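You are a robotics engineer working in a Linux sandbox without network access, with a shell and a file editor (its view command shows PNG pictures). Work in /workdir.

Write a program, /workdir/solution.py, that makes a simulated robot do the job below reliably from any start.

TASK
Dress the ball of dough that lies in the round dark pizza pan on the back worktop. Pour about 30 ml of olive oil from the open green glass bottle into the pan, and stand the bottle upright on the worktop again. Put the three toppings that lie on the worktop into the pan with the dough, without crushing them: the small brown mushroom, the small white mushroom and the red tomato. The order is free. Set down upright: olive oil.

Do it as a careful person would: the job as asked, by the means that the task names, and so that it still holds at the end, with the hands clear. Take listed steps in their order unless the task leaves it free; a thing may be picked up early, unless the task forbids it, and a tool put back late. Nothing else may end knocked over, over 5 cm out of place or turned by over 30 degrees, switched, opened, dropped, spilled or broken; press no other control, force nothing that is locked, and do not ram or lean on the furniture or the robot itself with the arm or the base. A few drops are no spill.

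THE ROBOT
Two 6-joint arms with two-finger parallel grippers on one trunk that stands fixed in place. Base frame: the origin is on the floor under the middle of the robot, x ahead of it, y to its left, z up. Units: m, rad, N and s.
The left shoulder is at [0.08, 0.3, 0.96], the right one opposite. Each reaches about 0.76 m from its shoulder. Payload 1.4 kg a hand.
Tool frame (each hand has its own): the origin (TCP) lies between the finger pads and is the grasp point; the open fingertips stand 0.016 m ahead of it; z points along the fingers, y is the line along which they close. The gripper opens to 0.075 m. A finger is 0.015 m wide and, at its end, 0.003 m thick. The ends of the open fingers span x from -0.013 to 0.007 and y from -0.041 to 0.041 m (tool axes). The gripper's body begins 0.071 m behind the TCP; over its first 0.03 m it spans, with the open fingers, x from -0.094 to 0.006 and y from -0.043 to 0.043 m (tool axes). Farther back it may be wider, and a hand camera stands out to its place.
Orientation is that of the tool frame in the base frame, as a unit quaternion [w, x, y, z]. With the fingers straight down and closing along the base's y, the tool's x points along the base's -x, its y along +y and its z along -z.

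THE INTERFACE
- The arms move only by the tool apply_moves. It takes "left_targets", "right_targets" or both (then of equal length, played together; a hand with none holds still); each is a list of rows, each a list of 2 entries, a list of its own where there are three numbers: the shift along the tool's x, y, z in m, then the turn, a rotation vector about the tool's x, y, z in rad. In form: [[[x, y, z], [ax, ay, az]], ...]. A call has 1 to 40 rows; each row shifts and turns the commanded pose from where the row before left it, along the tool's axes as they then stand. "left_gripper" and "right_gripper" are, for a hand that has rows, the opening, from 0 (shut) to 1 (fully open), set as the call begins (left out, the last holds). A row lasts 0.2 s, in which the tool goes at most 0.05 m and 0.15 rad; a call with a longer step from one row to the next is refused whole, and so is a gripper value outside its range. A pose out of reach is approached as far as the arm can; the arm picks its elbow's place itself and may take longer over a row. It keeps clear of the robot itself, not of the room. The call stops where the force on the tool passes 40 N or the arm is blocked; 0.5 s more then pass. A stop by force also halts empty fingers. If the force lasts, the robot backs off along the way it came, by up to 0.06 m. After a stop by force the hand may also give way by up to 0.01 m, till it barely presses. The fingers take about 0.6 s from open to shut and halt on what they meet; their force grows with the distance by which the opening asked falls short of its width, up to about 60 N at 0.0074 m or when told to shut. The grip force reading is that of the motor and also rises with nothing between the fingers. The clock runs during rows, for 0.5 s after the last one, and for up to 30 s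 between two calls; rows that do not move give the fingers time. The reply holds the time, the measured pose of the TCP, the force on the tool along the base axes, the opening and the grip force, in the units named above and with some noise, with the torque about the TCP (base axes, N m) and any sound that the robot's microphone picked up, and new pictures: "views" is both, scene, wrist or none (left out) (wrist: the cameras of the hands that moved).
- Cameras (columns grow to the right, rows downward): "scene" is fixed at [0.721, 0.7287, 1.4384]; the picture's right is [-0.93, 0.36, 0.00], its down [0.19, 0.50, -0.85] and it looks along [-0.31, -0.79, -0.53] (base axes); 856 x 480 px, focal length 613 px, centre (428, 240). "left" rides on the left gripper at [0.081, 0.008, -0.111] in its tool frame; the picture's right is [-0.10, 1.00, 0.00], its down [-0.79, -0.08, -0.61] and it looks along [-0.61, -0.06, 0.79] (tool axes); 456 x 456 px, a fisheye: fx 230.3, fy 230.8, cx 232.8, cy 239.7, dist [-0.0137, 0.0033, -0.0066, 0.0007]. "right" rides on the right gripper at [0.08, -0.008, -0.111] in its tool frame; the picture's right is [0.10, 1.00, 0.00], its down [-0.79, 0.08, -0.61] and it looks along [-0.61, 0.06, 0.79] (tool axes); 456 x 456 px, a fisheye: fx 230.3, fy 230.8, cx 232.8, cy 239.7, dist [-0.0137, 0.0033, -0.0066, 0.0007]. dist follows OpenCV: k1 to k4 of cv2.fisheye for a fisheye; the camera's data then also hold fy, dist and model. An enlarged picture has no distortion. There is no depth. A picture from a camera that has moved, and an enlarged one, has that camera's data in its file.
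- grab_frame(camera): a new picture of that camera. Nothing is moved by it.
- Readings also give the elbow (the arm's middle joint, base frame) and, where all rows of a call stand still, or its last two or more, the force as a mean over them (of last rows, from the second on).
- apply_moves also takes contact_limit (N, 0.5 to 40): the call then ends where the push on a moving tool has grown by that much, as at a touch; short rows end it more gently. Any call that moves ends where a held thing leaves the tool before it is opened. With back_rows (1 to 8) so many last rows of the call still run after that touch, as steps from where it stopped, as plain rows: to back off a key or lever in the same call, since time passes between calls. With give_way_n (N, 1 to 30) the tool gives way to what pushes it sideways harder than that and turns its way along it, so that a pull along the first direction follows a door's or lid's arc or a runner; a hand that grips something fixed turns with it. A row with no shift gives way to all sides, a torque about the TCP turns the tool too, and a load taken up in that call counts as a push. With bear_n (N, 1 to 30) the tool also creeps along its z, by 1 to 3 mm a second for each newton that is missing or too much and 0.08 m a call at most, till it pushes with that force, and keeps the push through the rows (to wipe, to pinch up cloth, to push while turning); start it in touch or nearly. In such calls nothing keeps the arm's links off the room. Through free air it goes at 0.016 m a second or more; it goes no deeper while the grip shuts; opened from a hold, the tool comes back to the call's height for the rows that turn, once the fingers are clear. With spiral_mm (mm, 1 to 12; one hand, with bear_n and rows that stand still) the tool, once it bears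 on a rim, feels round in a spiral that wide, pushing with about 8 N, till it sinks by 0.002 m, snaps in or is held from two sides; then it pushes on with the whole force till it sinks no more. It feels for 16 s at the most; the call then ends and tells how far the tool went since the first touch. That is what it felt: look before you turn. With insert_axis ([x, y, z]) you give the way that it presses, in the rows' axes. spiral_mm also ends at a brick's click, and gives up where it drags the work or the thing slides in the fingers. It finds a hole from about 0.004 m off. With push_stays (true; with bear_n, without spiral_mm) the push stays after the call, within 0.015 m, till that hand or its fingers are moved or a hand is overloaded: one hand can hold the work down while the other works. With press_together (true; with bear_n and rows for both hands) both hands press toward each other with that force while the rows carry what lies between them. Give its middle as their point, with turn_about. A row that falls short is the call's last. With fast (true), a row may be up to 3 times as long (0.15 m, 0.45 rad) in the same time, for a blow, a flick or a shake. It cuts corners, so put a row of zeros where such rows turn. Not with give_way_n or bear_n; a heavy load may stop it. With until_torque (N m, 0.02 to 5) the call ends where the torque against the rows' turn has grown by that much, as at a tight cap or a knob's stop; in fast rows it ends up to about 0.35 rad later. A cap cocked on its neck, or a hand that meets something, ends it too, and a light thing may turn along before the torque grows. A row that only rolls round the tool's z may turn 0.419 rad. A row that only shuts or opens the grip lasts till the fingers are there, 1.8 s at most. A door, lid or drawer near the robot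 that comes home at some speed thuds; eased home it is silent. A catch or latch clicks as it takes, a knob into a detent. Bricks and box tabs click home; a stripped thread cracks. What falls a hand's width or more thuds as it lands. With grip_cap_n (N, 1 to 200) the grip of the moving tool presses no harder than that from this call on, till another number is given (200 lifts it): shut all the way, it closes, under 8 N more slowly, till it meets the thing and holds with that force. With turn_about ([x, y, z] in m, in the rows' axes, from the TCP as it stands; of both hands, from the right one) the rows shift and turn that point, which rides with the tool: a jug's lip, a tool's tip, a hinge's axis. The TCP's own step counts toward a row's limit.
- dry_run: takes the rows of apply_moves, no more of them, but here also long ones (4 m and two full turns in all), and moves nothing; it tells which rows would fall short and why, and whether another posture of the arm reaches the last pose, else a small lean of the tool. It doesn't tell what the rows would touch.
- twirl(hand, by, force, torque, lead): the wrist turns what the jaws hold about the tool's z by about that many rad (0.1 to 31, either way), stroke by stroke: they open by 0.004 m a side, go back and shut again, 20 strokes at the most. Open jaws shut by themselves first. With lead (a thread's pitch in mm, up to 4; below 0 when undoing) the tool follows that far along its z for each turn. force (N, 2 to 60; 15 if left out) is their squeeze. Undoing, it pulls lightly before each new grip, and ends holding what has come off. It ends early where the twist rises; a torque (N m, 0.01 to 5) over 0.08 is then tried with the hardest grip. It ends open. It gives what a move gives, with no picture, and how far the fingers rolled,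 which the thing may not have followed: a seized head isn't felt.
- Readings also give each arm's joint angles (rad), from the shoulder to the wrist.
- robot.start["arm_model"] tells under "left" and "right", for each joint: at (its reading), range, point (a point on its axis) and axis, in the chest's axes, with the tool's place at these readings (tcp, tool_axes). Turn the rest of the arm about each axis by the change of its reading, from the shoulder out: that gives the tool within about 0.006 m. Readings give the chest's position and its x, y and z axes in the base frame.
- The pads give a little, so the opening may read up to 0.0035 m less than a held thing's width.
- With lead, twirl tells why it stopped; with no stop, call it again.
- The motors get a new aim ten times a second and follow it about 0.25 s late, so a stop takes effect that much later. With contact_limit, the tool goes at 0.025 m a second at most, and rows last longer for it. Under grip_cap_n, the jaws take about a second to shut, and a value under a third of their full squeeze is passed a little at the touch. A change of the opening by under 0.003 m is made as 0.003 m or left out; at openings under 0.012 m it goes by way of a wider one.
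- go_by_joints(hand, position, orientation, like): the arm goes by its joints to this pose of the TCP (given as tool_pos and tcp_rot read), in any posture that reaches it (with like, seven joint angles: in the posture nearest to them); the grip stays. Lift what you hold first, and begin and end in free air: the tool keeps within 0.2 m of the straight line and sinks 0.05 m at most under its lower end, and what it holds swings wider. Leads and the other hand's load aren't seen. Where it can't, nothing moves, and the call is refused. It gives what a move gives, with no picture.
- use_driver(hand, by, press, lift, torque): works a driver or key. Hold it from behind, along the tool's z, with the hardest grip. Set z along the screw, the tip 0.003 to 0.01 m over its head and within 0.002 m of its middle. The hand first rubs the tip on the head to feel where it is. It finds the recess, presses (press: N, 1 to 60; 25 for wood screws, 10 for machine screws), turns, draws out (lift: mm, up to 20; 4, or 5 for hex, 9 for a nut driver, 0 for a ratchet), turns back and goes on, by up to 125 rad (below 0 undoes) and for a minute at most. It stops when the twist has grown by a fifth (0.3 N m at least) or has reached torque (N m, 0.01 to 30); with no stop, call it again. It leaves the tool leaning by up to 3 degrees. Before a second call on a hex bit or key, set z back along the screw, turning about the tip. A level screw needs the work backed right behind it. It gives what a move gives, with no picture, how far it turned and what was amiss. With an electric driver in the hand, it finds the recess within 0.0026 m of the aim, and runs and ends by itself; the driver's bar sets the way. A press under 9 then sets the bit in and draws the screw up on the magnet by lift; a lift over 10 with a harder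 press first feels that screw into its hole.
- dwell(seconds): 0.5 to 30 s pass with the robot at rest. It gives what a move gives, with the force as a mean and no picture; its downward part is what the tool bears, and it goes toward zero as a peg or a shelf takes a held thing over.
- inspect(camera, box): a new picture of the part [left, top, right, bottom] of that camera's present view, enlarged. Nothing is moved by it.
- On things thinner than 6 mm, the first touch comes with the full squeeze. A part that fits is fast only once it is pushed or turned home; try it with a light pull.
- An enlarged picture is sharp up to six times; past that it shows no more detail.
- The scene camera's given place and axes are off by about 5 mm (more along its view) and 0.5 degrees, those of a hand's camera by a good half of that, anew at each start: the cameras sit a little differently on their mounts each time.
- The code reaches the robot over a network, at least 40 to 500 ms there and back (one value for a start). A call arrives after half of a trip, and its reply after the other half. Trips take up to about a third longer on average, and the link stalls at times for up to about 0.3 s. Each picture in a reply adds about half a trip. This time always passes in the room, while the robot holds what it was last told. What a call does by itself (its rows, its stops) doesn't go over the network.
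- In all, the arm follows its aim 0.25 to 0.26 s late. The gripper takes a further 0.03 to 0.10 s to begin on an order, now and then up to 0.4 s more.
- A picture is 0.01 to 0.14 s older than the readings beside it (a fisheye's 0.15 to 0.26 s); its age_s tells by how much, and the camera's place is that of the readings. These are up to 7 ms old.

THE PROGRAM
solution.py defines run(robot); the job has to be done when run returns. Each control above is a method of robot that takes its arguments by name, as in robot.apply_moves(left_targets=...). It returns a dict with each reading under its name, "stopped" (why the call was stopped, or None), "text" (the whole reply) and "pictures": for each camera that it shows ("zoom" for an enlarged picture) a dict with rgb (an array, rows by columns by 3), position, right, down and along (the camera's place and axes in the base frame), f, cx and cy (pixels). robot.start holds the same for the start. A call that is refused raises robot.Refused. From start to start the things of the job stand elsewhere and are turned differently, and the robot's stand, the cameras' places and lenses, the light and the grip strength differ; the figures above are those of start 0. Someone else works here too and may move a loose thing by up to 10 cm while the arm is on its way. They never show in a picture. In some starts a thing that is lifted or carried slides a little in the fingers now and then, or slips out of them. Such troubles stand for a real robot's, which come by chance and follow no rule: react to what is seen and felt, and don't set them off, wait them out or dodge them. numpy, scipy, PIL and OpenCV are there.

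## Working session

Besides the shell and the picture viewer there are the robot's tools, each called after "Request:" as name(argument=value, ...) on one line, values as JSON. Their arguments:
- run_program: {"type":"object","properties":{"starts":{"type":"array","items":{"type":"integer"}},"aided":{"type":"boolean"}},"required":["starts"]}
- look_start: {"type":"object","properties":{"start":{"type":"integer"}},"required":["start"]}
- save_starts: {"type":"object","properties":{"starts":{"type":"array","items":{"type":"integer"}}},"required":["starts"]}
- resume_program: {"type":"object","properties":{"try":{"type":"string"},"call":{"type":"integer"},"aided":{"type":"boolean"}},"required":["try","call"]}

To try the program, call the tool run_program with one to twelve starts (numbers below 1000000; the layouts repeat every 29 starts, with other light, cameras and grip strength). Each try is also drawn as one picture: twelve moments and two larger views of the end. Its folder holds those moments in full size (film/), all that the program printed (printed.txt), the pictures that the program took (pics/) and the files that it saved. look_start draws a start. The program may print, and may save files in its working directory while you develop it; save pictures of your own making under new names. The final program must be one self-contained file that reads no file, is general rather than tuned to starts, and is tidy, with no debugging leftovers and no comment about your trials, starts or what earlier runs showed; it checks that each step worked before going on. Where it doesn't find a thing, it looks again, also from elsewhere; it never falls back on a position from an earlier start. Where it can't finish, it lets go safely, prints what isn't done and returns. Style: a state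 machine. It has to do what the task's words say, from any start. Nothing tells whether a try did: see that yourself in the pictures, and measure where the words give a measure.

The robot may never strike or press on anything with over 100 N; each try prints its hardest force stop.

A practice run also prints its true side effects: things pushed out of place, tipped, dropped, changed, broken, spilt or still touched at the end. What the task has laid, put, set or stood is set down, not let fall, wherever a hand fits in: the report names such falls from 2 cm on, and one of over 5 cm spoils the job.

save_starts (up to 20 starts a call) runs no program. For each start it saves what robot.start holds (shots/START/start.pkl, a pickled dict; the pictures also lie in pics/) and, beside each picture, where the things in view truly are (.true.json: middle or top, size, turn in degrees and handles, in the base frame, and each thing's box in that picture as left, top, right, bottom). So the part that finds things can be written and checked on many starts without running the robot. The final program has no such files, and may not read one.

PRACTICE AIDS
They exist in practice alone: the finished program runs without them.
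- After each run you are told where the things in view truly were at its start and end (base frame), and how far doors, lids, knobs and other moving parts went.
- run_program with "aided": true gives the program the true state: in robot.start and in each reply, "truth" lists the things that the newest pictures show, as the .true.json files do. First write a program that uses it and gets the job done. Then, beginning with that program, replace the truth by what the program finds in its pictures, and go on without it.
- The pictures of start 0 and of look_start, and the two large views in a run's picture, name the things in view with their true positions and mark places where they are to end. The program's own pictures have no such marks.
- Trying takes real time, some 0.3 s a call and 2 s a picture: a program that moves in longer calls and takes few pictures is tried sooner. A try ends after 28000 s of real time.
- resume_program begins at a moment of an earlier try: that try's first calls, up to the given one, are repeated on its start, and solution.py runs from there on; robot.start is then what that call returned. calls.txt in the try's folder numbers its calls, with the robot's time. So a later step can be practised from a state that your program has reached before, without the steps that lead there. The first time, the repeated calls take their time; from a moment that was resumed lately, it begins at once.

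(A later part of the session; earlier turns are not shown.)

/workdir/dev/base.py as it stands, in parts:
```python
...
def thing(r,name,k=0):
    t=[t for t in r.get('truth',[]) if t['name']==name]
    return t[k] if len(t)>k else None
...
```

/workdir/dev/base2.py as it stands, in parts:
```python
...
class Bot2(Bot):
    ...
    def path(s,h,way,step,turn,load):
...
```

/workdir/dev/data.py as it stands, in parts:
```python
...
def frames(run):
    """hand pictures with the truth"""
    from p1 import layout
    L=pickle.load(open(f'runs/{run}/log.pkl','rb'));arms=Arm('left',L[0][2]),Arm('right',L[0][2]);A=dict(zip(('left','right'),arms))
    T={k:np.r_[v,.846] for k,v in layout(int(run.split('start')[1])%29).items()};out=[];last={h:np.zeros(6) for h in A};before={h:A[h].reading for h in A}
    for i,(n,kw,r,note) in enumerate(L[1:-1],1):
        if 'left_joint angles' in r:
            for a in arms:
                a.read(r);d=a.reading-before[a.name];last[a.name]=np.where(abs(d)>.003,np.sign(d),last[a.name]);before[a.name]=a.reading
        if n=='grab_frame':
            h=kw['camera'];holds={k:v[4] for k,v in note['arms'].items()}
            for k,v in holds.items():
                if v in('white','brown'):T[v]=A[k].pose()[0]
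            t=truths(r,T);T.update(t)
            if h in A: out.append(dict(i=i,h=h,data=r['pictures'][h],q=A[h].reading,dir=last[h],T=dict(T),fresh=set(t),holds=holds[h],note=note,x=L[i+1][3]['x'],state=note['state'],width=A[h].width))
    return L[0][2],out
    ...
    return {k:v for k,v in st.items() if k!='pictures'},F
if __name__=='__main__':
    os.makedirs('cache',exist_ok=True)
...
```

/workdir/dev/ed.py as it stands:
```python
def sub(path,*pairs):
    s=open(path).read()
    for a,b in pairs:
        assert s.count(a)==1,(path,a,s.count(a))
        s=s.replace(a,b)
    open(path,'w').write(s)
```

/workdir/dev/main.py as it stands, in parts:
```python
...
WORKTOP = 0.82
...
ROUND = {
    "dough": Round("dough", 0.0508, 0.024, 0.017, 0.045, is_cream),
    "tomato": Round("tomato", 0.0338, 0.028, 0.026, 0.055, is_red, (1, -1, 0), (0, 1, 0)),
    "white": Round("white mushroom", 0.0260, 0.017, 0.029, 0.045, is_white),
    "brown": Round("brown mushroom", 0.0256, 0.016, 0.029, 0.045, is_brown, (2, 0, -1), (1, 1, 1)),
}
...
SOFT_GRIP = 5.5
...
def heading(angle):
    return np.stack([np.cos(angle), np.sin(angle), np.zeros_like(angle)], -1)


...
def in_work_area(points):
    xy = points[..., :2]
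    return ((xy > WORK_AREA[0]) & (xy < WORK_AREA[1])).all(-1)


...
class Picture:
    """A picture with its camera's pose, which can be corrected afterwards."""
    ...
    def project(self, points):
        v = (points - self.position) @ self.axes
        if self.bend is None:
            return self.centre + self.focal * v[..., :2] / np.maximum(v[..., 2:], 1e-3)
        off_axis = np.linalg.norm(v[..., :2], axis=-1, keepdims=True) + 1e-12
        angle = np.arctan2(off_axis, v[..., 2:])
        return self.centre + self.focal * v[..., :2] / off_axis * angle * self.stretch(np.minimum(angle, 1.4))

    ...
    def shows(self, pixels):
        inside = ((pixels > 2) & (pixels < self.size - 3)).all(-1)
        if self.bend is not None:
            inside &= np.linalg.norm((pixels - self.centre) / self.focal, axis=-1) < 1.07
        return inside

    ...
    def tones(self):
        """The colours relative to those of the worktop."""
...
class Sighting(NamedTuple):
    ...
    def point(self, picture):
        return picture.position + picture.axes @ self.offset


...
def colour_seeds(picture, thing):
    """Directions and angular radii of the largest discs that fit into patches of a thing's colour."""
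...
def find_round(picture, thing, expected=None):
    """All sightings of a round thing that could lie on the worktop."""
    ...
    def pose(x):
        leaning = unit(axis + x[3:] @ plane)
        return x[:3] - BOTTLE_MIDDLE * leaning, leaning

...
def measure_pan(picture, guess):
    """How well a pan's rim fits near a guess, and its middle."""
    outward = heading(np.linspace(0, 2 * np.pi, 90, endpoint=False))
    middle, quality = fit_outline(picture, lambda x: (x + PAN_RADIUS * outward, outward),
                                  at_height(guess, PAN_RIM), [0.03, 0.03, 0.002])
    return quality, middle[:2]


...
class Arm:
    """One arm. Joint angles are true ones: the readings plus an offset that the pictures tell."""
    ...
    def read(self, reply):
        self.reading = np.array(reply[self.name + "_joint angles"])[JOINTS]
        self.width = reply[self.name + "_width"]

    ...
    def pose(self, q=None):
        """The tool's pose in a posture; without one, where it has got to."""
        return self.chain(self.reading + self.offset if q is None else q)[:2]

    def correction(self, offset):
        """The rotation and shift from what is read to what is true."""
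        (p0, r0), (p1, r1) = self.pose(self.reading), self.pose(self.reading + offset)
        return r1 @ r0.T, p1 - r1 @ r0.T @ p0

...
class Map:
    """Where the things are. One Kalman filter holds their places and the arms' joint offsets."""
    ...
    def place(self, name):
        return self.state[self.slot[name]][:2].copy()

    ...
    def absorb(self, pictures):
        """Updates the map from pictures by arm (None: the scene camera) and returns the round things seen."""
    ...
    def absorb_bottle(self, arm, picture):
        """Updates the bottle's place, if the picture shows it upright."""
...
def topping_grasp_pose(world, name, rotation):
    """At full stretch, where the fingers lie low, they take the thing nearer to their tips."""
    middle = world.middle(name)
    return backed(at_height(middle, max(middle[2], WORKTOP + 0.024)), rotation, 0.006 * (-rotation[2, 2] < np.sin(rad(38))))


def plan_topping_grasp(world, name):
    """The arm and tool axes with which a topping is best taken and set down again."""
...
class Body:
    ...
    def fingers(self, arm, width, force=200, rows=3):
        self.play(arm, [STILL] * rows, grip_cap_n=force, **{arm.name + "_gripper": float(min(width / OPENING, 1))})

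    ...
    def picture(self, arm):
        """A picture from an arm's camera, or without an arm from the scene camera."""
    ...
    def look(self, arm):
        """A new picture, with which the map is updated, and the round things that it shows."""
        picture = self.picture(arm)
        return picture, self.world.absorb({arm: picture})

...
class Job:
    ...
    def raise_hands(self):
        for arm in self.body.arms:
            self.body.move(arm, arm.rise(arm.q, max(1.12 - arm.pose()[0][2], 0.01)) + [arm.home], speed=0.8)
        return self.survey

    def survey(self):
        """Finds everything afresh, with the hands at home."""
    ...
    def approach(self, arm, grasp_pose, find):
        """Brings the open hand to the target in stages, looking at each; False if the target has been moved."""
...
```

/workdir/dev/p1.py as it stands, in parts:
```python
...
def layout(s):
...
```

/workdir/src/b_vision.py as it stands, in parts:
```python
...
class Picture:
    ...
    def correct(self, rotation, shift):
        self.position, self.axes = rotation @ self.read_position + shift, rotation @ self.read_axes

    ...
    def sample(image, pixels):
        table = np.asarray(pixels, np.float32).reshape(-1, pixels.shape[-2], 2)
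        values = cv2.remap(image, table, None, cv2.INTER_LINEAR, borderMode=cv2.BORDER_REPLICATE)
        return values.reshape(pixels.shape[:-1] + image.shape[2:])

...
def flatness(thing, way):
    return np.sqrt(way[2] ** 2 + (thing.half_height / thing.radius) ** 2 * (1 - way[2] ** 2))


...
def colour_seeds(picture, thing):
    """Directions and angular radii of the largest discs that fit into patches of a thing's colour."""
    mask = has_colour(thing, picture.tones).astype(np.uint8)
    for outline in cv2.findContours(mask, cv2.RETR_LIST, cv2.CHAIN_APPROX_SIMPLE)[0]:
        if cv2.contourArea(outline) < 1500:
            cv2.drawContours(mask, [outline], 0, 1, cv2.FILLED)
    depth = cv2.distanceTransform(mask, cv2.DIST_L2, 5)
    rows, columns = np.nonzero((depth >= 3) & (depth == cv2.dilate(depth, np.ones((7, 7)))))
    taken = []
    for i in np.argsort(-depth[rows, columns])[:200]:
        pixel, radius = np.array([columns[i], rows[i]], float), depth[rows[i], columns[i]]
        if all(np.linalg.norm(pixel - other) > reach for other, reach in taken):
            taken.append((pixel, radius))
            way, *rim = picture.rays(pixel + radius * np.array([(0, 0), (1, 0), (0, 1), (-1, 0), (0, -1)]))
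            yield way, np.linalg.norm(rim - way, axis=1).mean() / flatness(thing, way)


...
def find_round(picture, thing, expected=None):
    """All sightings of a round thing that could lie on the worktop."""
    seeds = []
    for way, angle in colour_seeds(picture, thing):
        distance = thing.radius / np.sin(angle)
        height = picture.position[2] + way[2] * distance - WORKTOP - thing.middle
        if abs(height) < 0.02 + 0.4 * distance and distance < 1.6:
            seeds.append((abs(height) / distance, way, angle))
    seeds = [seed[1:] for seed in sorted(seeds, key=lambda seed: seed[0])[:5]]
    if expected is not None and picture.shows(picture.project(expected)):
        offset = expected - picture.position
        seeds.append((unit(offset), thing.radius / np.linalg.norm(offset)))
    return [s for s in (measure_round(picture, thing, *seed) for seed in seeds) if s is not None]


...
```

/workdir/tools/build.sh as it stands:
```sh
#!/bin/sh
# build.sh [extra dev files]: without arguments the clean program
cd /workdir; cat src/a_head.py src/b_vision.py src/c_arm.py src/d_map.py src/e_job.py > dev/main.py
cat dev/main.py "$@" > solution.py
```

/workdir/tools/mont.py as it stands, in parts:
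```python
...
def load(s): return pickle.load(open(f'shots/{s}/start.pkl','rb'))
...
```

View /workdir/view/a.png

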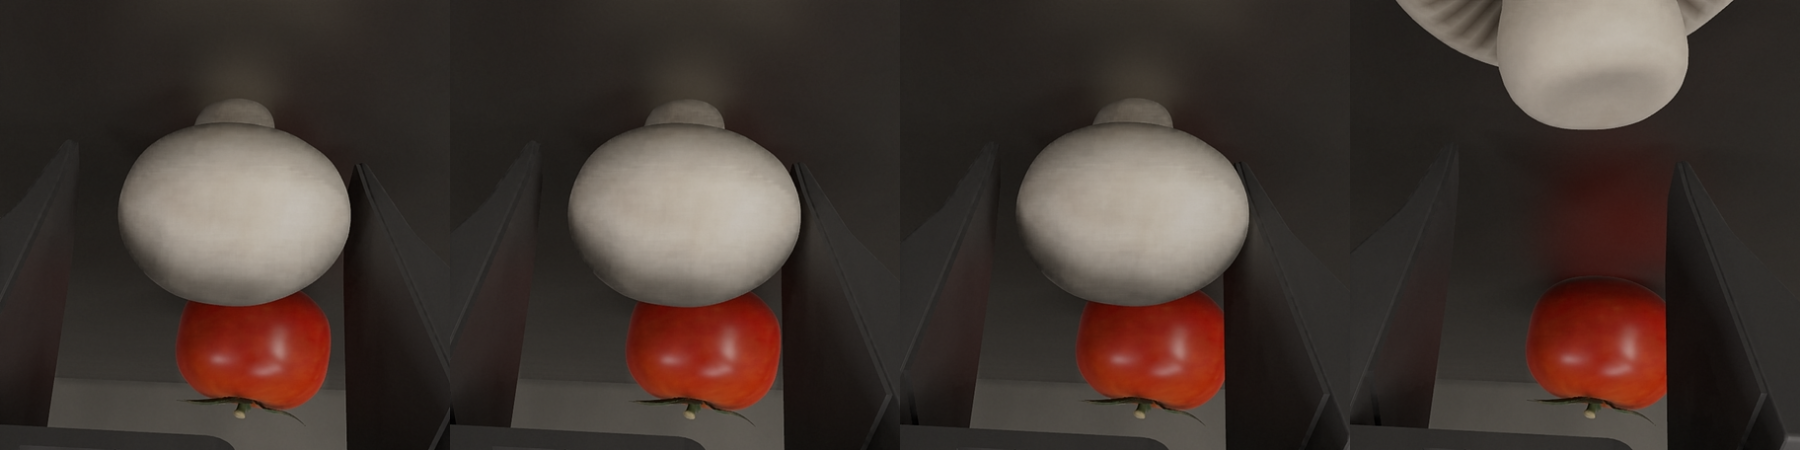

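```bash
cd /workdir && cat > dev/x5.py <<'EOF'
def DEV(rec,job):
    body,world=job.body,job.world
    def go():
        job.raise_hands();job.survey()
        name='white';job.target=name;rec.state='take_topping'
        arm,rotation=plan_topping_grasp(world,name)
        job.approach(arm,lambda:topping_grasp_pose(world,name,rotation),lambda:name in body.look(arm)[1])
        p1,r0=arm.pose()
        tr=lambda:min([t for t in rec.log[-1][2]['truth'] if t['name'] in('mushroom','tomato')],key=lambda t:np.linalg.norm(np.array(t['centre'])-p1))
        T0=tr()
        I=lambda v:tuple(int(round(x*1e3)) for x in v)
        rec.inspect(camera='right',box=[160,160,310,310])
        body.fingers(arm,0,force=SOFT_GRIP,rows=7);T1=tr();r=rec.log[-1][2]
        print(f'w{arm.width*1e3:.1f}','g',r['right_gripper_force'],'hand',I((arm.pose()[0]-p1)@r0),'thing',I((np.array(T1['centre'])-T0['centre'])@r0),T1['tilt'])
    job.run=go
EOF
tools/build.sh dev/hook.py dev/x5.py
```

```text
(no output)
```

Request:
run_program(starts=[23,52,81], aided=true)

```text
start 23: the program crashed; ended at 11 s after 7 calls; force stops 0; side effects: none; picture: runs/023_start23/film.png
truly, at the start (base frame, m): olive oil bottle middle [0.532, 0.287, 0.919], turned 154.0 degrees; pizza pan middle [0.52, 0.0, 0.831], turned -90.0 degrees; back counter worktop top [0.598, -0.305, 0.82], turned -90.0 degrees; mushroom middle [0.403, 0.246, 0.842], turned 137.0 degrees; mushroom middle [0.437, -0.344, 0.842], turned -33.0 degrees; tomato middle [0.582, -0.337, 0.846], turned 88.0 degrees; lid middle [0.55, 0.4, 0.828], turned -90.0 degrees; pepper mill middle [0.623, 0.241, 0.871], turned -90.0 degrees; dough ball middle [0.52, 0.0, 0.844]; pepper mill head middle [0.623, 0.241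, 0.943], turned to 0.0 degrees (shut 0.0, open 360.0); top left back counter drawer middle [0.538, 0.484, 0.709], slid to 0.0 (shut 0.0, open 0.455); mixer bowl middle [0.53, 0.617, 0.936], turned -90.0 degrees; stand mixer beater middle [0.53, 0.635, 0.951], turned to 0.0 degrees (shut 0.0, open 180.0); caper jar middle [0.707, 0.39, 0.886], turned -140.0 degrees; lid middle [0.707, 0.39, 0.949], turned -140.0 degrees; second left back counter drawer middle [0.538, 0.484, 0.581], slid to 0.0 (shut 0.0, open 0.455)
truly, at the end (base frame, m): olive oil bottle middle [0.532, 0.287, 0.919], turned 154.0 degrees; pizza pan middle [0.52, 0.0, 0.831], turned -90.0 degrees; back counter worktop top [0.598, -0.305, 0.82], turned -90.0 degrees; mushroom middle [0.403, 0.246, 0.842], turned 137.0 degrees; mushroom middle [0.437, -0.344, 0.842], turned -33.0 degrees; tomato middle [0.582, -0.337, 0.846], turned 88.0 degrees; pepper mill head middle [0.623, 0.241, 0.943], turned to 0.0 degrees (shut 0.0, open 360.0); lid middle [0.55, 0.4, 0.828], turned -90.0 degrees; pepper mill middle [0.623, 0.241, 0.871], turned -90.0 degrees
truly, parts that move: pepper mill head turns from 0 (shut) to 360 (open) degrees: 0 at the start, 0 to 0 on the way, 0 at the end; top left back counter drawer slides from 0 (shut) to 455 (open) mm: 0 at the start, 0 to 0 on the way, 0 at the end; stand mixer beater turns from 0 (shut) to 180 (open) degrees: 0 at the start, 0 to 0 on the way, 0 at the end; second left back counter drawer slides from 0 (shut) to 455 (open) mm: 0 at the start, 0 to 0 on the way, 0 at the end; middle back counter cupboard door turns from 0 (shut) to 94 (open) degrees: 0 at the start, 0 to 0 on the way, 0 at the end
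Traceback (most recent call last):
  File "solution.py", line 1571, in run
    try: job.run()
         ~~~~~~~^^
  File "solution.py", line 1578, in go
    arm,rotation=plan_topping_grasp(world,name)
                 ~~~~~~~~~~~~~~~~~~^^^^^^^^^^^^
  File "solution.py", line 924, in plan_topping_grasp
    spot = plan_spot(world, arm, name, pitch, np.zeros(3))
  File "solution.py", line 889, in plan_spot
    spot = at_height(world.pan + 0.1 * heading(angle)[:2], PAN_FLOOR + max(world.middle(name)[2] - WORKTOP, 0.02))
                     ~~~~~~~~~~^~~~~~~~~~~~~~~~~~~~~~~~~~
TypeError: unsupported operand type(s) for +: 'NoneType' and 'float'

start 52: the program crashed; ended at 13 s after 7 calls; force stops 0; side effects: none; picture: runs/023_start52/film.png
truly, at the start (base frame, m): olive oil bottle middle [0.532, 0.287, 0.919], turned 154.0 degrees; pizza pan middle [0.52, 0.0, 0.831], turned -90.0 degrees; back counter worktop top [0.598, -0.305, 0.82], turned -90.0 degrees; mushroom middle [0.403, 0.246, 0.842], turned 137.0 degrees; mushroom middle [0.437, -0.344, 0.842], turned -33.0 degrees; tomato middle [0.582, -0.337, 0.846], turned 88.0 degrees; lid middle [0.55, 0.4, 0.828], turned -90.0 degrees; pepper mill middle [0.623, 0.241, 0.871], turned -90.0 degrees; dough ball middle [0.52, 0.0, 0.844]; pepper mill head middle [0.623, 0.241, 0.943], turned to 0.0 degrees (shut 0.0, open 360.0); top left back counter drawer middle [0.538, 0.484, 0.709], slid to 0.0 (shut 0.0, open 0.455); mixer bowl middle [0.53, 0.617, 0.936], turned -90.0 degrees; stand mixer beater middle [0.53, 0.635, 0.951], turned to 0.0 degrees (shut 0.0, open 180.0); caper jar middle [0.707, 0.39, 0.886], turned -140.0 degrees; lid middle [0.707, 0.39, 0.949], turned -140.0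 degrees; second left back counter drawer middle [0.538, 0.484, 0.581], slid to 0.0 (shut 0.0, open 0.455)
truly, at the end (base frame, m): olive oil bottle middle [0.532, 0.287, 0.919], turned 154.0 degrees; pizza pan middle [0.52, 0.0, 0.831], turned -90.0 degrees; back counter worktop top [0.598, -0.305, 0.82], turned -90.0 degrees; mushroom middle [0.403, 0.246, 0.842], turned 137.0 degrees; mushroom middle [0.437, -0.344, 0.842], turned -33.0 degrees; tomato middle [0.582, -0.337, 0.846], turned 88.0 degrees; pepper mill head middle [0.623, 0.241, 0.943], turned to 0.0 degrees (shut 0.0, open 360.0); lid middle [0.55, 0.4, 0.828], turned -90.0 degrees; pepper mill middle [0.623, 0.241, 0.871], turned -90.0 degrees
truly, parts that move: pepper mill head turns from 0 (shut) to 360 (open) degrees: 0 at the start, 0 to 0 on the way, 0 at the end; top left back counter drawer slides from 0 (shut) to 455 (open) mm: 0 at the start, 0 to 0 on the way, 0 at the end; stand mixer beater turns from 0 (shut) to 180 (open) degrees: 0 at the start, 0 to 0 on the way, 0 at the end; second left back counter drawer slides from 0 (shut) to 455 (open) mm: 0 at the start, 0 to 0 on the way, 0 at the end; middle back counter cupboard door turns from 0 (shut) to 94 (open) degrees: 0 at the start, 0 to 0 on the way, 0 at the end
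Traceback (most recent call last):
  File "solution.py", line 1571, in run
    try: job.run()
         ~~~~~~~^^
  File "solution.py", line 1578, in go
    arm,rotation=plan_topping_grasp(world,name)
                 ~~~~~~~~~~~~~~~~~~^^^^^^^^^^^^
  File "solution.py", line 924, in plan_topping_grasp
    spot = plan_spot(world, arm, name, pitch, np.zeros(3))
  File "solution.py", line 889, in plan_spot
    spot = at_height(world.pan + 0.1 * heading(angle)[:2], PAN_FLOOR + max(world.middle(name)[2] - WORKTOP, 0.02))
                     ~~~~~~~~~~^~~~~~~~~~~~~~~~~~~~~~~~~~
TypeError: unsupported operand type(s) for +: 'NoneType' and 'float'

start 81: the program ran to its end; ended at 32 s after 24 calls; force stops 0; side effects: mushroom is still touched; picture: runs/023_start81/film.png
truly, at the start (base frame, m): olive oil bottle middle [0.532, 0.287, 0.919], turned 154.0 degrees; pizza pan middle [0.52, 0.0, 0.831], turned -90.0 degrees; back counter worktop top [0.598, -0.305, 0.82], turned -90.0 degrees; mushroom middle [0.403, 0.246, 0.842], turned 137.0 degrees; mushroom middle [0.437, -0.344, 0.842], turned -33.0 degrees; tomato middle [0.582, -0.337, 0.846], turned 88.0 degrees; pepper mill middle [0.623, 0.241, 0.871], turned -90.0 degrees; dough ball middle [0.52, 0.0, 0.844]; pepper mill head middle [0.623, 0.241, 0.943], turned to 0.0 degrees (shut 0.0, open 360.0); top left back counter drawer middle [0.538, 0.484, 0.709], slid to 0.0 (shut 0.0, open 0.455); mixer bowl middle [0.53, 0.617, 0.936], turned -90.0 degrees; stand mixer beater middle [0.53, 0.635, 0.951], turned to 0.0 degrees (shut 0.0, open 180.0); caper jar middle [0.707, 0.39, 0.886], turned -140.0 degrees; lid middle [0.707, 0.39, 0.949], turned -140.0 degrees; second left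 back counter drawer middle [0.538, 0.484, 0.581], slid to 0.0 (shut 0.0, open 0.455); middle back counter cupboard door middle [0.347, -0.403, 0.47], turned to 0.0 degrees (shut 0.0, open 94.0)
truly, at the end (base frame, m): olive oil bottle middle [0.532, 0.287, 0.919], turned 154.0 degrees; pizza pan middle [0.52, 0.0, 0.831], turned -90.0 degrees; back counter worktop top [0.598, -0.305, 0.82], turned -90.0 degrees; mushroom middle [0.403, 0.246, 0.842], turned 137.0 degrees; mushroom middle [0.438, -0.34, 0.842], turned -34.0 degrees; tomato middle [0.582, -0.337, 0.846], turned 88.0 degrees; dough ball middle [0.52, 0.0, 0.844]; pepper mill head middle [0.623, 0.241, 0.943], turned to 0.0 degrees (shut 0.0, open 360.0); middle back counter cupboard door middle [0.347, -0.403, 0.47], turned to 0.0 degrees (shut 0.0, open 94.0); lid middle [0.55, 0.4, 0.828], turned -90.0 degrees; pepper mill middle [0.623, 0.241, 0.871], turned -90.0 degrees
truly, parts that move: pepper mill head turns from 0 (shut) to 360 (open) degrees: 0 at the start, 0 to 0 on the way, 0 at the end; top left back counter drawer slides from 0 (shut) to 455 (open) mm: 0 at the start, 0 to 0 on the way, 0 at the end; stand mixer beater turns from 0 (shut) to 180 (open) degrees: 0 at the start, 0 to 0 on the way, 0 at the end; second left back counter drawer slides from 0 (shut) to 455 (open) mm: 0 at the start, 0 to 0 on the way, 0 at the end; middle back counter cupboard door turns from 0 (shut) to 94 (open) degrees: 0 at the start, 0 to 0 on the way, 0 at the end
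w46.2 g 5.3 hand (-1, 1, 0) thing (0, 4, 0) 1
```

```bash
cd /workdir && cat > dev/sv.py <<'EOF'
from data import *
def replay(run,v=True):
    L=pickle.load(open(f'runs/{run}/log.pkl','rb'));arms=Arm('left',L[0][2]),Arm('right',L[0][2]);A=dict(zip(('left','right'),arms));w=Map(arms);P={}
    for n,kw,r,note in L[1:8]:
        if 'left_joint angles' in r:
            for a in arms:a.read(r)
        if n=='grab_frame': P[A.get(kw['camera'])]=Picture(r['pictures'][kw['camera']])
    if v:
      for a,p in P.items():
        for n in ROUND: print(a and a.name,n,[(f'{s.quality:.2f} {s.along:.2f}',s.point(p)) for s in find_round(p,ROUND[n])])
    seen=w.absorb(P);b=[w.absorb_bottle(a,p) for a,p in P.items()]
    print(run,'missing',set(ROUND)-seen,'bottle',b,'pan',[round(float(measure_pan(p,w.place('dough'))[0]),2) for p in P.values()] if 'dough' in seen else None)
    return np.hstack([cv2.resize(p.rgb[...,::-1],(int(p.size[0]*456/p.size[1]),456)) for p in P.values()]).astype(np.uint8)
if __name__=='__main__': cv2.imwrite('view/a.png',np.vstack([replay(r) for r in sys.argv[1:]]))
EOF
python dev/sv.py 023_start23 023_start52 019_start127
```

```text
left dough []
left tomato [('0.90 0.12', array([ 0.61, -0.37,  0.87]))]
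left white [('0.96 0.10', array([ 0.46, -0.38,  0.87])), ('0.58 0.36', array([ 0.82, -0.24,  0.74]))]
left brown [('1.00 0.05', array([0.41, 0.23, 0.85]))]
right dough [('0.67 0.27', array([0.79, 1.11, 0.99]))]
right tomato [('0.92 0.08', array([ 0.59, -0.33,  0.87]))]
right white [('1.00 0.05', array([ 0.46, -0.34,  0.86])), ('0.58 0.40', array([0.96, 0.27, 0.7 ]))]
right brown [('0.83 0.17', array([0.46, 0.36, 0.83]))]
None dough []
None tomato []
None white [('1.00 0.06', array([ 0.46, -0.31,  0.81])), ('0.56 0.25', array([ 0.48, -0.11,  1.14]))]
None brown []
023_start23 missing {'dough'} bottle [True, True, True] pan None
left dough [('0.60 0.30', array([ 0.71, -1.  ,  0.59]))]
left tomato [('0.90 0.12', array([ 0.61, -0.38,  0.86]))]
left white []
left brown [('1.00 0.05', array([0.41, 0.23, 0.84]))]
right dough [('0.65 0.27', array([0.78, 1.05, 1.  ]))]
right tomato [('0.94 0.07', array([ 0.59, -0.33,  0.87]))]
right white [('1.00 0.05', array([ 0.46, -0.33,  0.86]))]
right brown [('0.79 0.20', array([0.46, 0.35, 0.83]))]
None dough []
None tomato [('1.00 0.04', array([ 0.59, -0.34,  0.84]))]
None white [('1.00 0.05', array([ 0.45, -0.34,  0.8 ]))]
None brown [('0.88 0.12', array([0.43, 0.3 , 0.77]))]
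023_start52 missing {'dough'} bottle [True, True, True] pan None
left dough [('0.88 0.14', array([ 0.85, -0.92,  0.59])), ('0.96 0.06', array([ 0.64, -0.  ,  0.87]))]
left tomato [('0.96 0.09', array([ 0.73, -0.4 ,  0.84]))]
left white [('0.58 0.42', array([0.91, 0.99, 0.64]))]
left brown [('1.00 0.05', array([0.48, 0.27, 0.86]))]
right dough [('0.58 0.34', array([1.05, 1.15, 0.91])), ('1.00 0.04', array([ 0.66, -0.02,  0.85]))]
right tomato [('0.98 0.06', array([ 0.72, -0.37,  0.85]))]
right white []
right brown [('0.83 0.16', array([0.49, 0.28, 0.84]))]
None dough [('0.96 0.05', array([ 0.66, -0.  ,  0.84]))]
None tomato [('1.00 0.05', array([ 0.73, -0.35,  0.81]))]
None white []
None brown []
019_start127 missing {'white'} bottle [True, True, True] pan [0.52, 0.53, 0.65]
```

View /workdir/view/a.png

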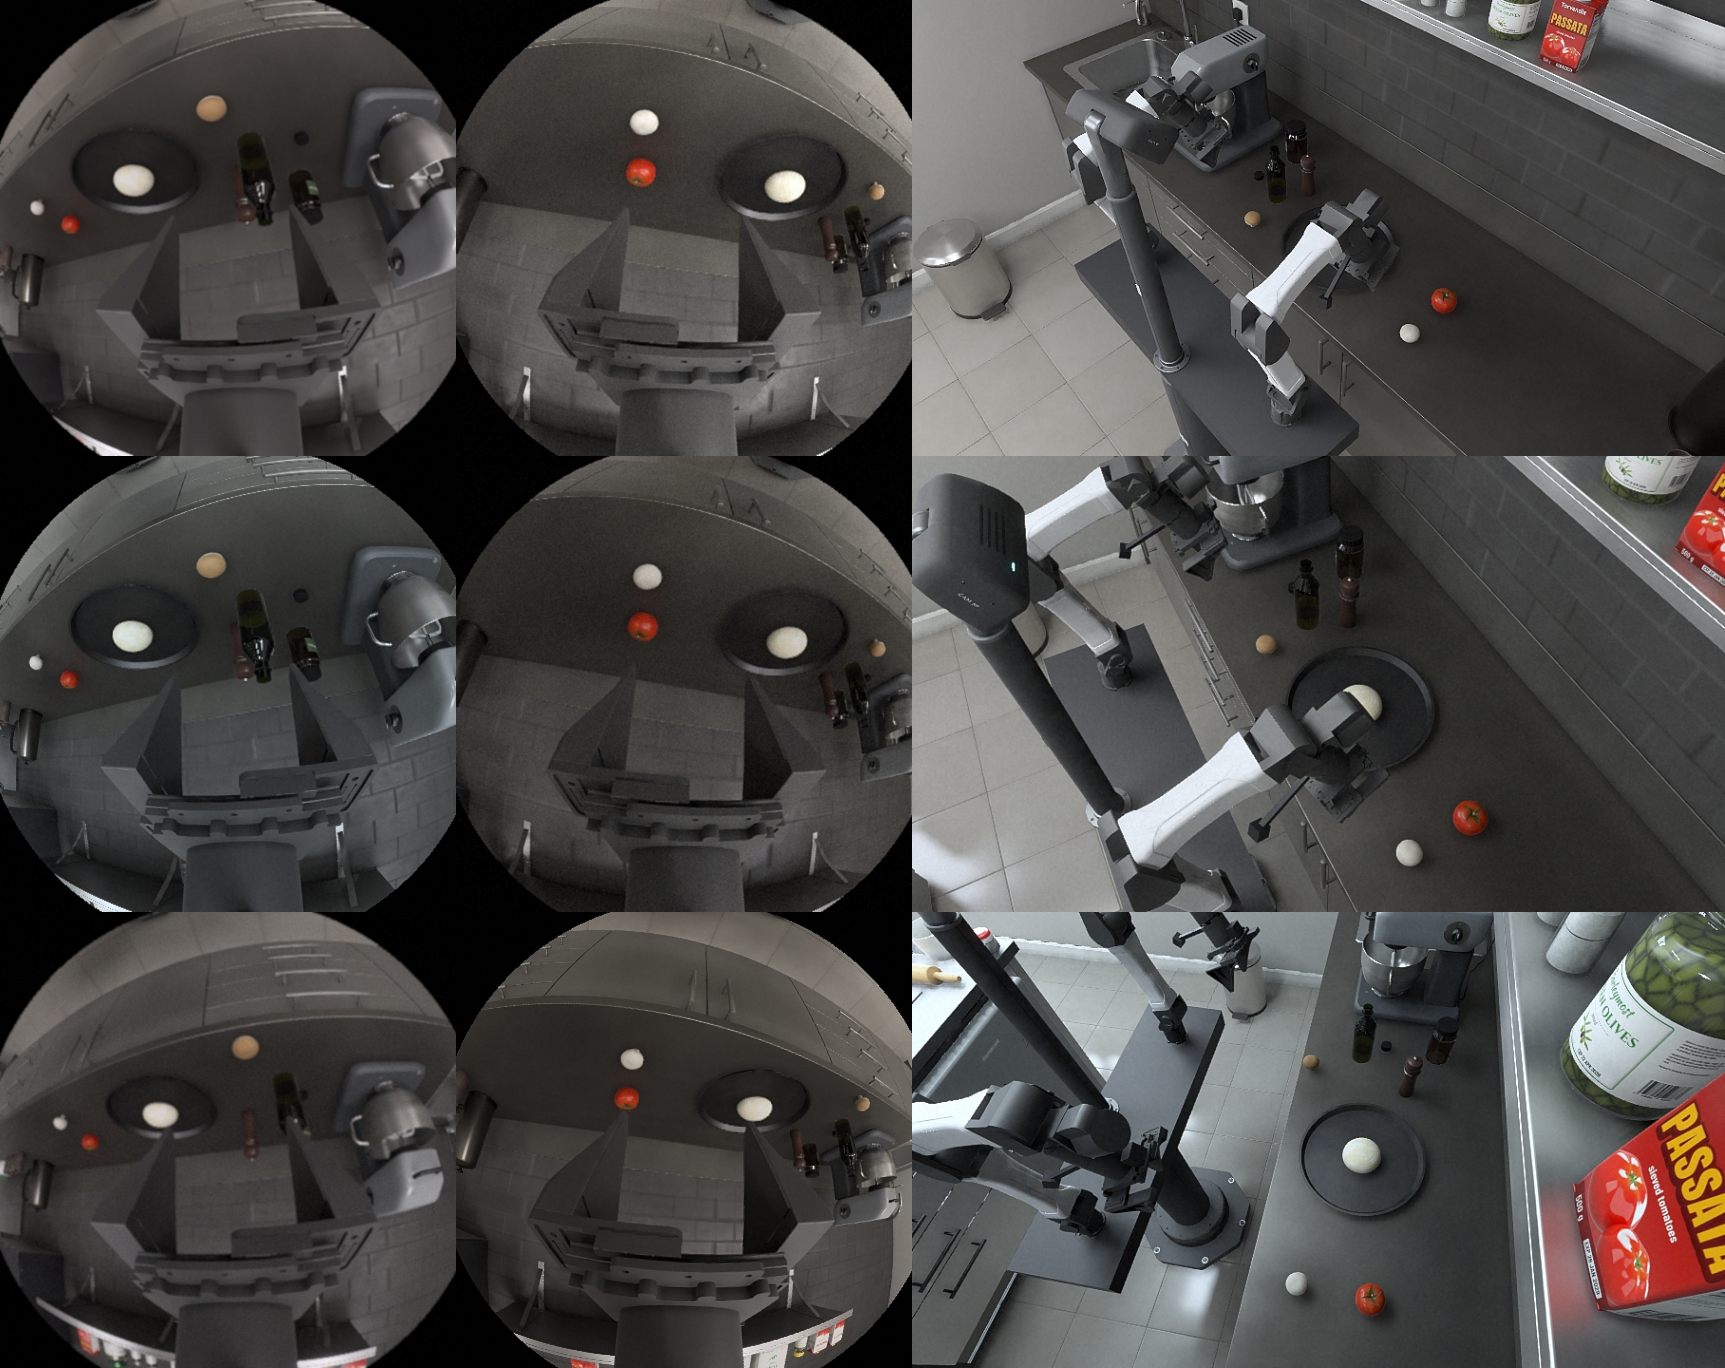

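```bash
cd /workdir && cat > /tmp/t.py <<'EOF'
import sys;sys.path.insert(0,'dev')
from data import *
for run,h,n,px in(('023_start23','left','dough',(133,180)),('023_start23','right','dough',(329,186)),('023_start52','left','dough',(133,180)),('019_start127','right','white',(175,146))):
    L=pickle.load(open(f'runs/{run}/log.pkl','rb'));p=[Picture(r['pictures'][h]) for k,kw,r,_ in L[1:8] if k=='grab_frame' and kw['camera']==h][0];th=ROUND[n]
    print(run,h,n,'tones',p.tones[px[1],px[0]])
    S=[]
    for way,angle in colour_seeds(p,th):
        d=th.radius/np.sin(angle);hh=p.position[2]+way[2]*d-WORKTOP-th.middle
        if abs(hh)<.02+.4*d and d<1.6: S.append((abs(hh)/d,p.project(p.position+way),d,hh))
    for s in sorted(S,key=lambda s:s[0])[:12]: print('  ',s)
EOF
python /tmp/t.py
```

```text
023_start23 left dough tones [ 1.49 -0.03 -0.  ]
   (np.float64(0.019625753477017317), array([133.01, 252.98]), np.float64(1.1006417282950836), np.float64(0.021600923226037586))
   (np.float64(0.039732764513839336), array([ 36.01, 207.98]), np.float64(1.006039208325659), np.float64(-0.039972718956092765))
   (np.float64(0.08035939739199845), array([127.01, 257.98]), np.float64(0.9811916312124147), np.float64(0.07884796821030161))
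   (np.float64(0.08793011990502737), array([160.99,  36.02]), np.float64(0.40531133868961416), np.float64(-0.03563907460984493))
   (np.float64(0.0886548214526907), array([374.99, 104.03]), np.float64(0.5702021105256267), np.float64(-0.05055116630059685))
   (np.float64(0.1041293427350244), array([119.99,  51.02]), np.float64(0.3484641916905882), np.float64(0.0362853472474325))
   (np.float64(0.10438241169318704), array([453.99, 146.03]), np.float64(0.6217783432749109), np.float64(0.06490272300962953))
   (np.float64(0.13926014703210307), array([  1.01, 259.97]), np.float64(1.1536272993472425), np.float64(0.16065430732734498))
   (np.float64(0.14126747408136475), array([132.01, 179.99]), np.float64(0.4871065645115111), np.float64(0.06881231397699251))
   (np.float64(0.17253113502447914), array([417.99, 108.03]), np.float64(0.43895385180358387), np.float64(0.07573320627503934))
   (np.float64(0.17446288083175432), array([91.  , 69.01]), np.float64(0.3455291202131114), np.float64(0.060282005723640966))
   (np.float64(0.2204730048534307), array([348.99, 250.  ]), np.float64(0.7363841627877455), np.float64(0.16235282909629212))
023_start23 right dough tones [ 1.41 -0.03  0.04]
   (np.float64(0.00038954037645996657), array([135.  , 232.98]), np.float64(1.0316549543239315), np.float64(-0.0004018712592841339))
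   (np.float64(0.007632669807554894), array([327.98, 256.97]), np.float64(1.2635769459537929), np.float64(-0.009644465604903937))
   (np.float64(0.05586157339608232), array([345.99, 277.97]), np.float64(1.4177328314848623), np.float64(0.07919678662202724))
   (np.float64(0.11132025453134493), array([301.99,  52.  ]), np.float64(0.3369550168127592), np.float64(0.03750991823720996))
   (np.float64(0.1375791549879455), array([439.  , 277.98]), np.float64(1.3398021644088844), np.float64(0.18432884963039475))
   (np.float64(0.15511983806187568), array([451.  , 224.97]), np.float64(0.765477838995187), np.float64(0.11874079842488795))
   (np.float64(0.15641963400497), array([329.98, 185.97]), np.float64(0.49070105148785087), np.float64(0.07675527887958357))
   (np.float64(0.17452475607503218), array([454.99, 176.97]), np.float64(1.285763866637069), np.float64(-0.22439762519492468))
   (np.float64(0.2825558494592813), array([187., 122.]), np.float64(0.7363341489800171), np.float64(-0.20805552095092572))
   (np.float64(0.3374562732715467), array([389.98,  84.99]), np.float64(0.31217453042976295), np.float64(0.10534525364912285))
   (np.float64(0.33815719736431765), array([344.98,  59.  ]), np.float64(0.2861126812202287), np.float64(0.09675106241182298))
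   (np.float64(0.3901777034178096), array([398.  , 314.98]), np.float64(0.8663935702025942), np.float64(0.338047453477605))
023_start52 left dough tones [ 1.5  -0.02  0.01]
   (np.float64(0.017491449638387373), array([120.01, 262.01]), np.float64(1.4757080103411826), np.float64(-0.025812272343847628))
   (np.float64(0.025952908414712268), array([416.  , 180.01]), np.float64(0.773091764691749), np.float64(0.02006397976521325))
   (np.float64(0.04099556953204639), array([ 35.  , 207.01]), np.float64(1.006469956807967), np.float64(-0.041260809096236736))
   (np.float64(0.04597123359605677), array([149.  ,  40.99]), np.float64(0.3919541315900399), np.float64(-0.018018614942265296))
   (np.float64(0.06243573982635413), array([133.01, 255.01]), np.float64(0.9902097942191078), np.float64(0.06182448108537188))
   (np.float64(0.06590368998575613), array([  0.01, 258.01]), np.float64(1.5014045601096668), np.float64(0.09894810067266803))
   (np.float64(0.10949648149792165), array([455., 148.]), np.float64(0.6199237245181362), np.float64(0.06787946663182277))
   (np.float64(0.12242246996424591), array([118.,  52.]), np.float64(0.34284553020261893), np.float64(0.04197199662360608))
   (np.float64(0.12413482076279586), array([132.  , 180.01]), np.float64(0.4985891816013012), np.float64(0.061892278692346606))
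   (np.float64(0.13195928002560306), array([374., 106.]), np.float64(0.6144138266046443), np.float64(-0.08107760619652458))
   (np.float64(0.13653434843415158), array([410.  , 192.01]), np.float64(0.6542624010287428), np.float64(0.08932929062942298))
   (np.float64(0.13889640203046258), array([426., 104.]), np.float64(0.732246185104941), np.float64(-0.1017063605116084))
019_start127 right white tones [ 1.36 -0.01 -0.01]
   (np.float64(0.0065535328879142655), array([186.96, 240.02]), np.float64(1.0487258203367582), np.float64(-0.006872859153981812))
   (np.float64(0.05640133277545538), array([171.97, 252.02]), np.float64(1.0296958523185091), np.float64(0.05807621842412239))
   (np.float64(0.06192688422136818), array([177.97, 254.02]), np.float64(1.027392734473399), np.float64(0.06362323091760905))
   (np.float64(0.06660328000820433), array([ 75.  , 254.02]), np.float64(1.3682009992930777), np.float64(0.09112667426342183))
   (np.float64(0.07456051405488076), array([168.97, 274.01]), np.float64(1.3400622498393273), np.float64(0.09991573021356029))
   (np.float64(0.07649876812361965), array([175.97, 147.03]), np.float64(0.453859641133588), np.float64(0.03471970344774758))
   (np.float64(0.09244277679003904), array([188.96, 255.01]), np.float64(0.9347491211167709), np.float64(0.08641080435808282))
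   (np.float64(0.1335201631237994), array([409.99, 272.  ]), np.float64(1.1428746888569858), np.float64(0.15259681488624624))
   (np.float64(0.13600661611662443), array([ 83.  , 273.02]), np.float64(1.3493688822061551), np.float64(0.18352309556193117))
   (np.float64(0.15766022552312514), array([414.99, 269.  ]), np.float64(1.0305142005852943), np.float64(0.16247110126906053))
   (np.float64(0.1678237431132935), array([275.96, 216.01]), np.float64(1.225466139348416), np.float64(-0.20566231456404813))
   (np.float64(0.17244843127757878), array([270.96, 215.01]), np.float64(1.2274121079968523), np.float64(-0.21166529255516328))
```

```bash
cd /workdir && cat > dev/rc.py <<'EOF'
from data import *
import glob,collections,time
R=collections.Counter();t0=time.time();miss=[]
for run in sorted(os.listdir('runs')):
    if run[:3] not in('015','017','018','019','023'): continue
    if not os.path.exists(f'runs/{run}/log.pkl'): continue
    L=pickle.load(open(f'runs/{run}/log.pkl','rb'));T=None
    from p1 import layout
    T={k:np.r_[v,.846] for k,v in layout(int(run.split('start')[1])%29).items()}
    for i,(n,kw,r,note) in enumerate(L[1:],1):
        if n!='grab_frame': continue
        if run[:3]=='017' and i>8: break
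        if note['state']!='survey': continue
        end=i>60
        if end:
            M=[np.array(t['centre']) for t in r['truth'] if t['name']=='mushroom'];x=note['x']
            if len(x)!=27: continue
            T={k:np.r_[x[12+3*j:14+3*j],.848] for j,k in enumerate(ROUND)}
        p=Picture(r['pictures'][kw['camera']])
        if end and kw['camera']!='scene':
            a=Arm(kw['camera'],L[0][2]);a.read(L[i-1][2]);p.correct(*a.correction(x[:6] if a.name=='left' else x[6:12]))
        for k in ROUND:
            S=find_round(p,ROUND[k]);d=np.linalg.norm(T[k]-p.position)
            ok=[s for s in S if np.linalg.norm(s.point(p)-T[k])<.04+.15*d]
            key=('end' if end else 'start',kw['camera'],k);R[key+('n',)]+=1;R[key+('hit',)]+=bool(ok)
            R[key+('false',)]+=sum(s.quality>.68 and in_work_area(s.point(p)) and abs(s.point(p)[2]-.846)<.1 and not any(s is o for o in ok) for s in S)
            if not ok and not end: miss.append((run,kw['camera'],k))
for w in('start','end'):
  for c in('left','right','scene'): print(w,c,*[f"{k} {R[w,c,k,'hit']}/{R[w,c,k,'n']} f{R[w,c,k,'false']} |" for k in ROUND])
print(time.time()-t0);pickle.dump(miss,open('/tmp/miss.pkl','wb'))
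EOF
python dev/rc.py
cat > /tmp/e.py <<'EOF'
import sys;sys.path.insert(0,'dev')
from ed import sub
sub('src/b_vision.py',('''    """Directions and angular radii of the largest discs that fit into patches of a thing's colour."""''',
'''    """Directions, angular radii and contrasts of the largest discs that fit into patches of a thing's colour."""'''),
('''    taken = []
''','''    taken, ring = [], heading(np.linspace(0, 2 * np.pi, 12, endpoint=False))[:, :2]
'''),
('''            yield way, np.linalg.norm(rim - way, axis=1).mean() / flatness(thing, way)
''','''            inner, outer = (picture.sample(picture.tones, pixel + r * ring) for r in (0.6 * radius, 1.5 * radius + 2))
            contrast = np.percentile((inner - outer) @ thing.contrast, 35)
            yield way, np.linalg.norm(rim - way, axis=1).mean() / flatness(thing, way), contrast
'''),
('''    for way, angle in colour_seeds(picture, thing):''','''    for way, angle, contrast in colour_seeds(picture, thing):'''),
('''            seeds.append((abs(height) / distance, way, angle))
''','''            seeds.append((abs(height) / distance - contrast, way, angle))
'''))
EOF
python /tmp/e.py; tools/build.sh dev/hook.py; python dev/rc.py
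```

```text
start left dough 17/28 f0 | tomato 28/28 f0 | white 19/28 f2 | brown 28/28 f0 |
start right dough 22/28 f0 | tomato 28/28 f0 | white 25/28 f0 | brown 22/28 f5 |
start scene dough 20/28 f0 | tomato 8/28 f0 | white 12/28 f0 | brown 15/28 f0 |
end left dough 15/16 f0 | tomato 15/16 f0 | white 14/16 f0 | brown 15/16 f0 |
end right dough 16/16 f0 | tomato 14/16 f0 | white 16/16 f0 | brown 16/16 f0 |
end scene dough 15/16 f0 | tomato 6/16 f0 | white 13/16 f0 | brown 12/16 f0 |
21.929657697677612
start left dough 28/28 f0 | tomato 28/28 f0 | white 28/28 f2 | brown 28/28 f0 |
start right dough 28/28 f0 | tomato 28/28 f0 | white 28/28 f0 | brown 22/28 f5 |
start scene dough 21/28 f0 | tomato 8/28 f0 | white 15/28 f0 | brown 15/28 f0 |
end left dough 16/16 f0 | tomato 15/16 f0 | white 16/16 f0 | brown 15/16 f0 |
end right dough 16/16 f0 | tomato 14/16 f0 | white 16/16 f0 | brown 16/16 f0 |
end scene dough 15/16 f0 | tomato 6/16 f0 | white 15/16 f0 | brown 12/16 f0 |
22.855331659317017
```

```bash
cd /workdir && cat > /tmp/t.py <<'EOF'
import sys;sys.path.insert(0,'dev')
from data import *
from p1 import layout
ims=[]
for run,cam,k in pickle.load(open('/tmp/miss.pkl','rb')):
    L=pickle.load(open(f'runs/{run}/log.pkl','rb'));p=[Picture(r['pictures'][cam]) for n,kw,r,_ in L[1:8] if n=='grab_frame' and kw['camera']==cam][0]
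    T=np.r_[layout(int(run.split('start')[1])%29)[k],.846];u=p.project(T)
    if not p.shows(u): continue
    im=cv2.getRectSubPix(p.rgb,(75,75),tuple(map(float,u)))[...,::-1].astype(np.uint8);im=cv2.resize(im,(150,150));cv2.putText(im,f'{run[9:]} {cam[0]} {k}',(2,12),0,.45,(0,255,255));ims.append(im)
while len(ims)%12: ims.append(0*ims[0])
cv2.imwrite('view/a.png',np.vstack([np.hstack(ims[k:k+12]) for k in range(0,len(ims),12)]))
EOF
python /tmp/t.py
```

```text
(no output)
```

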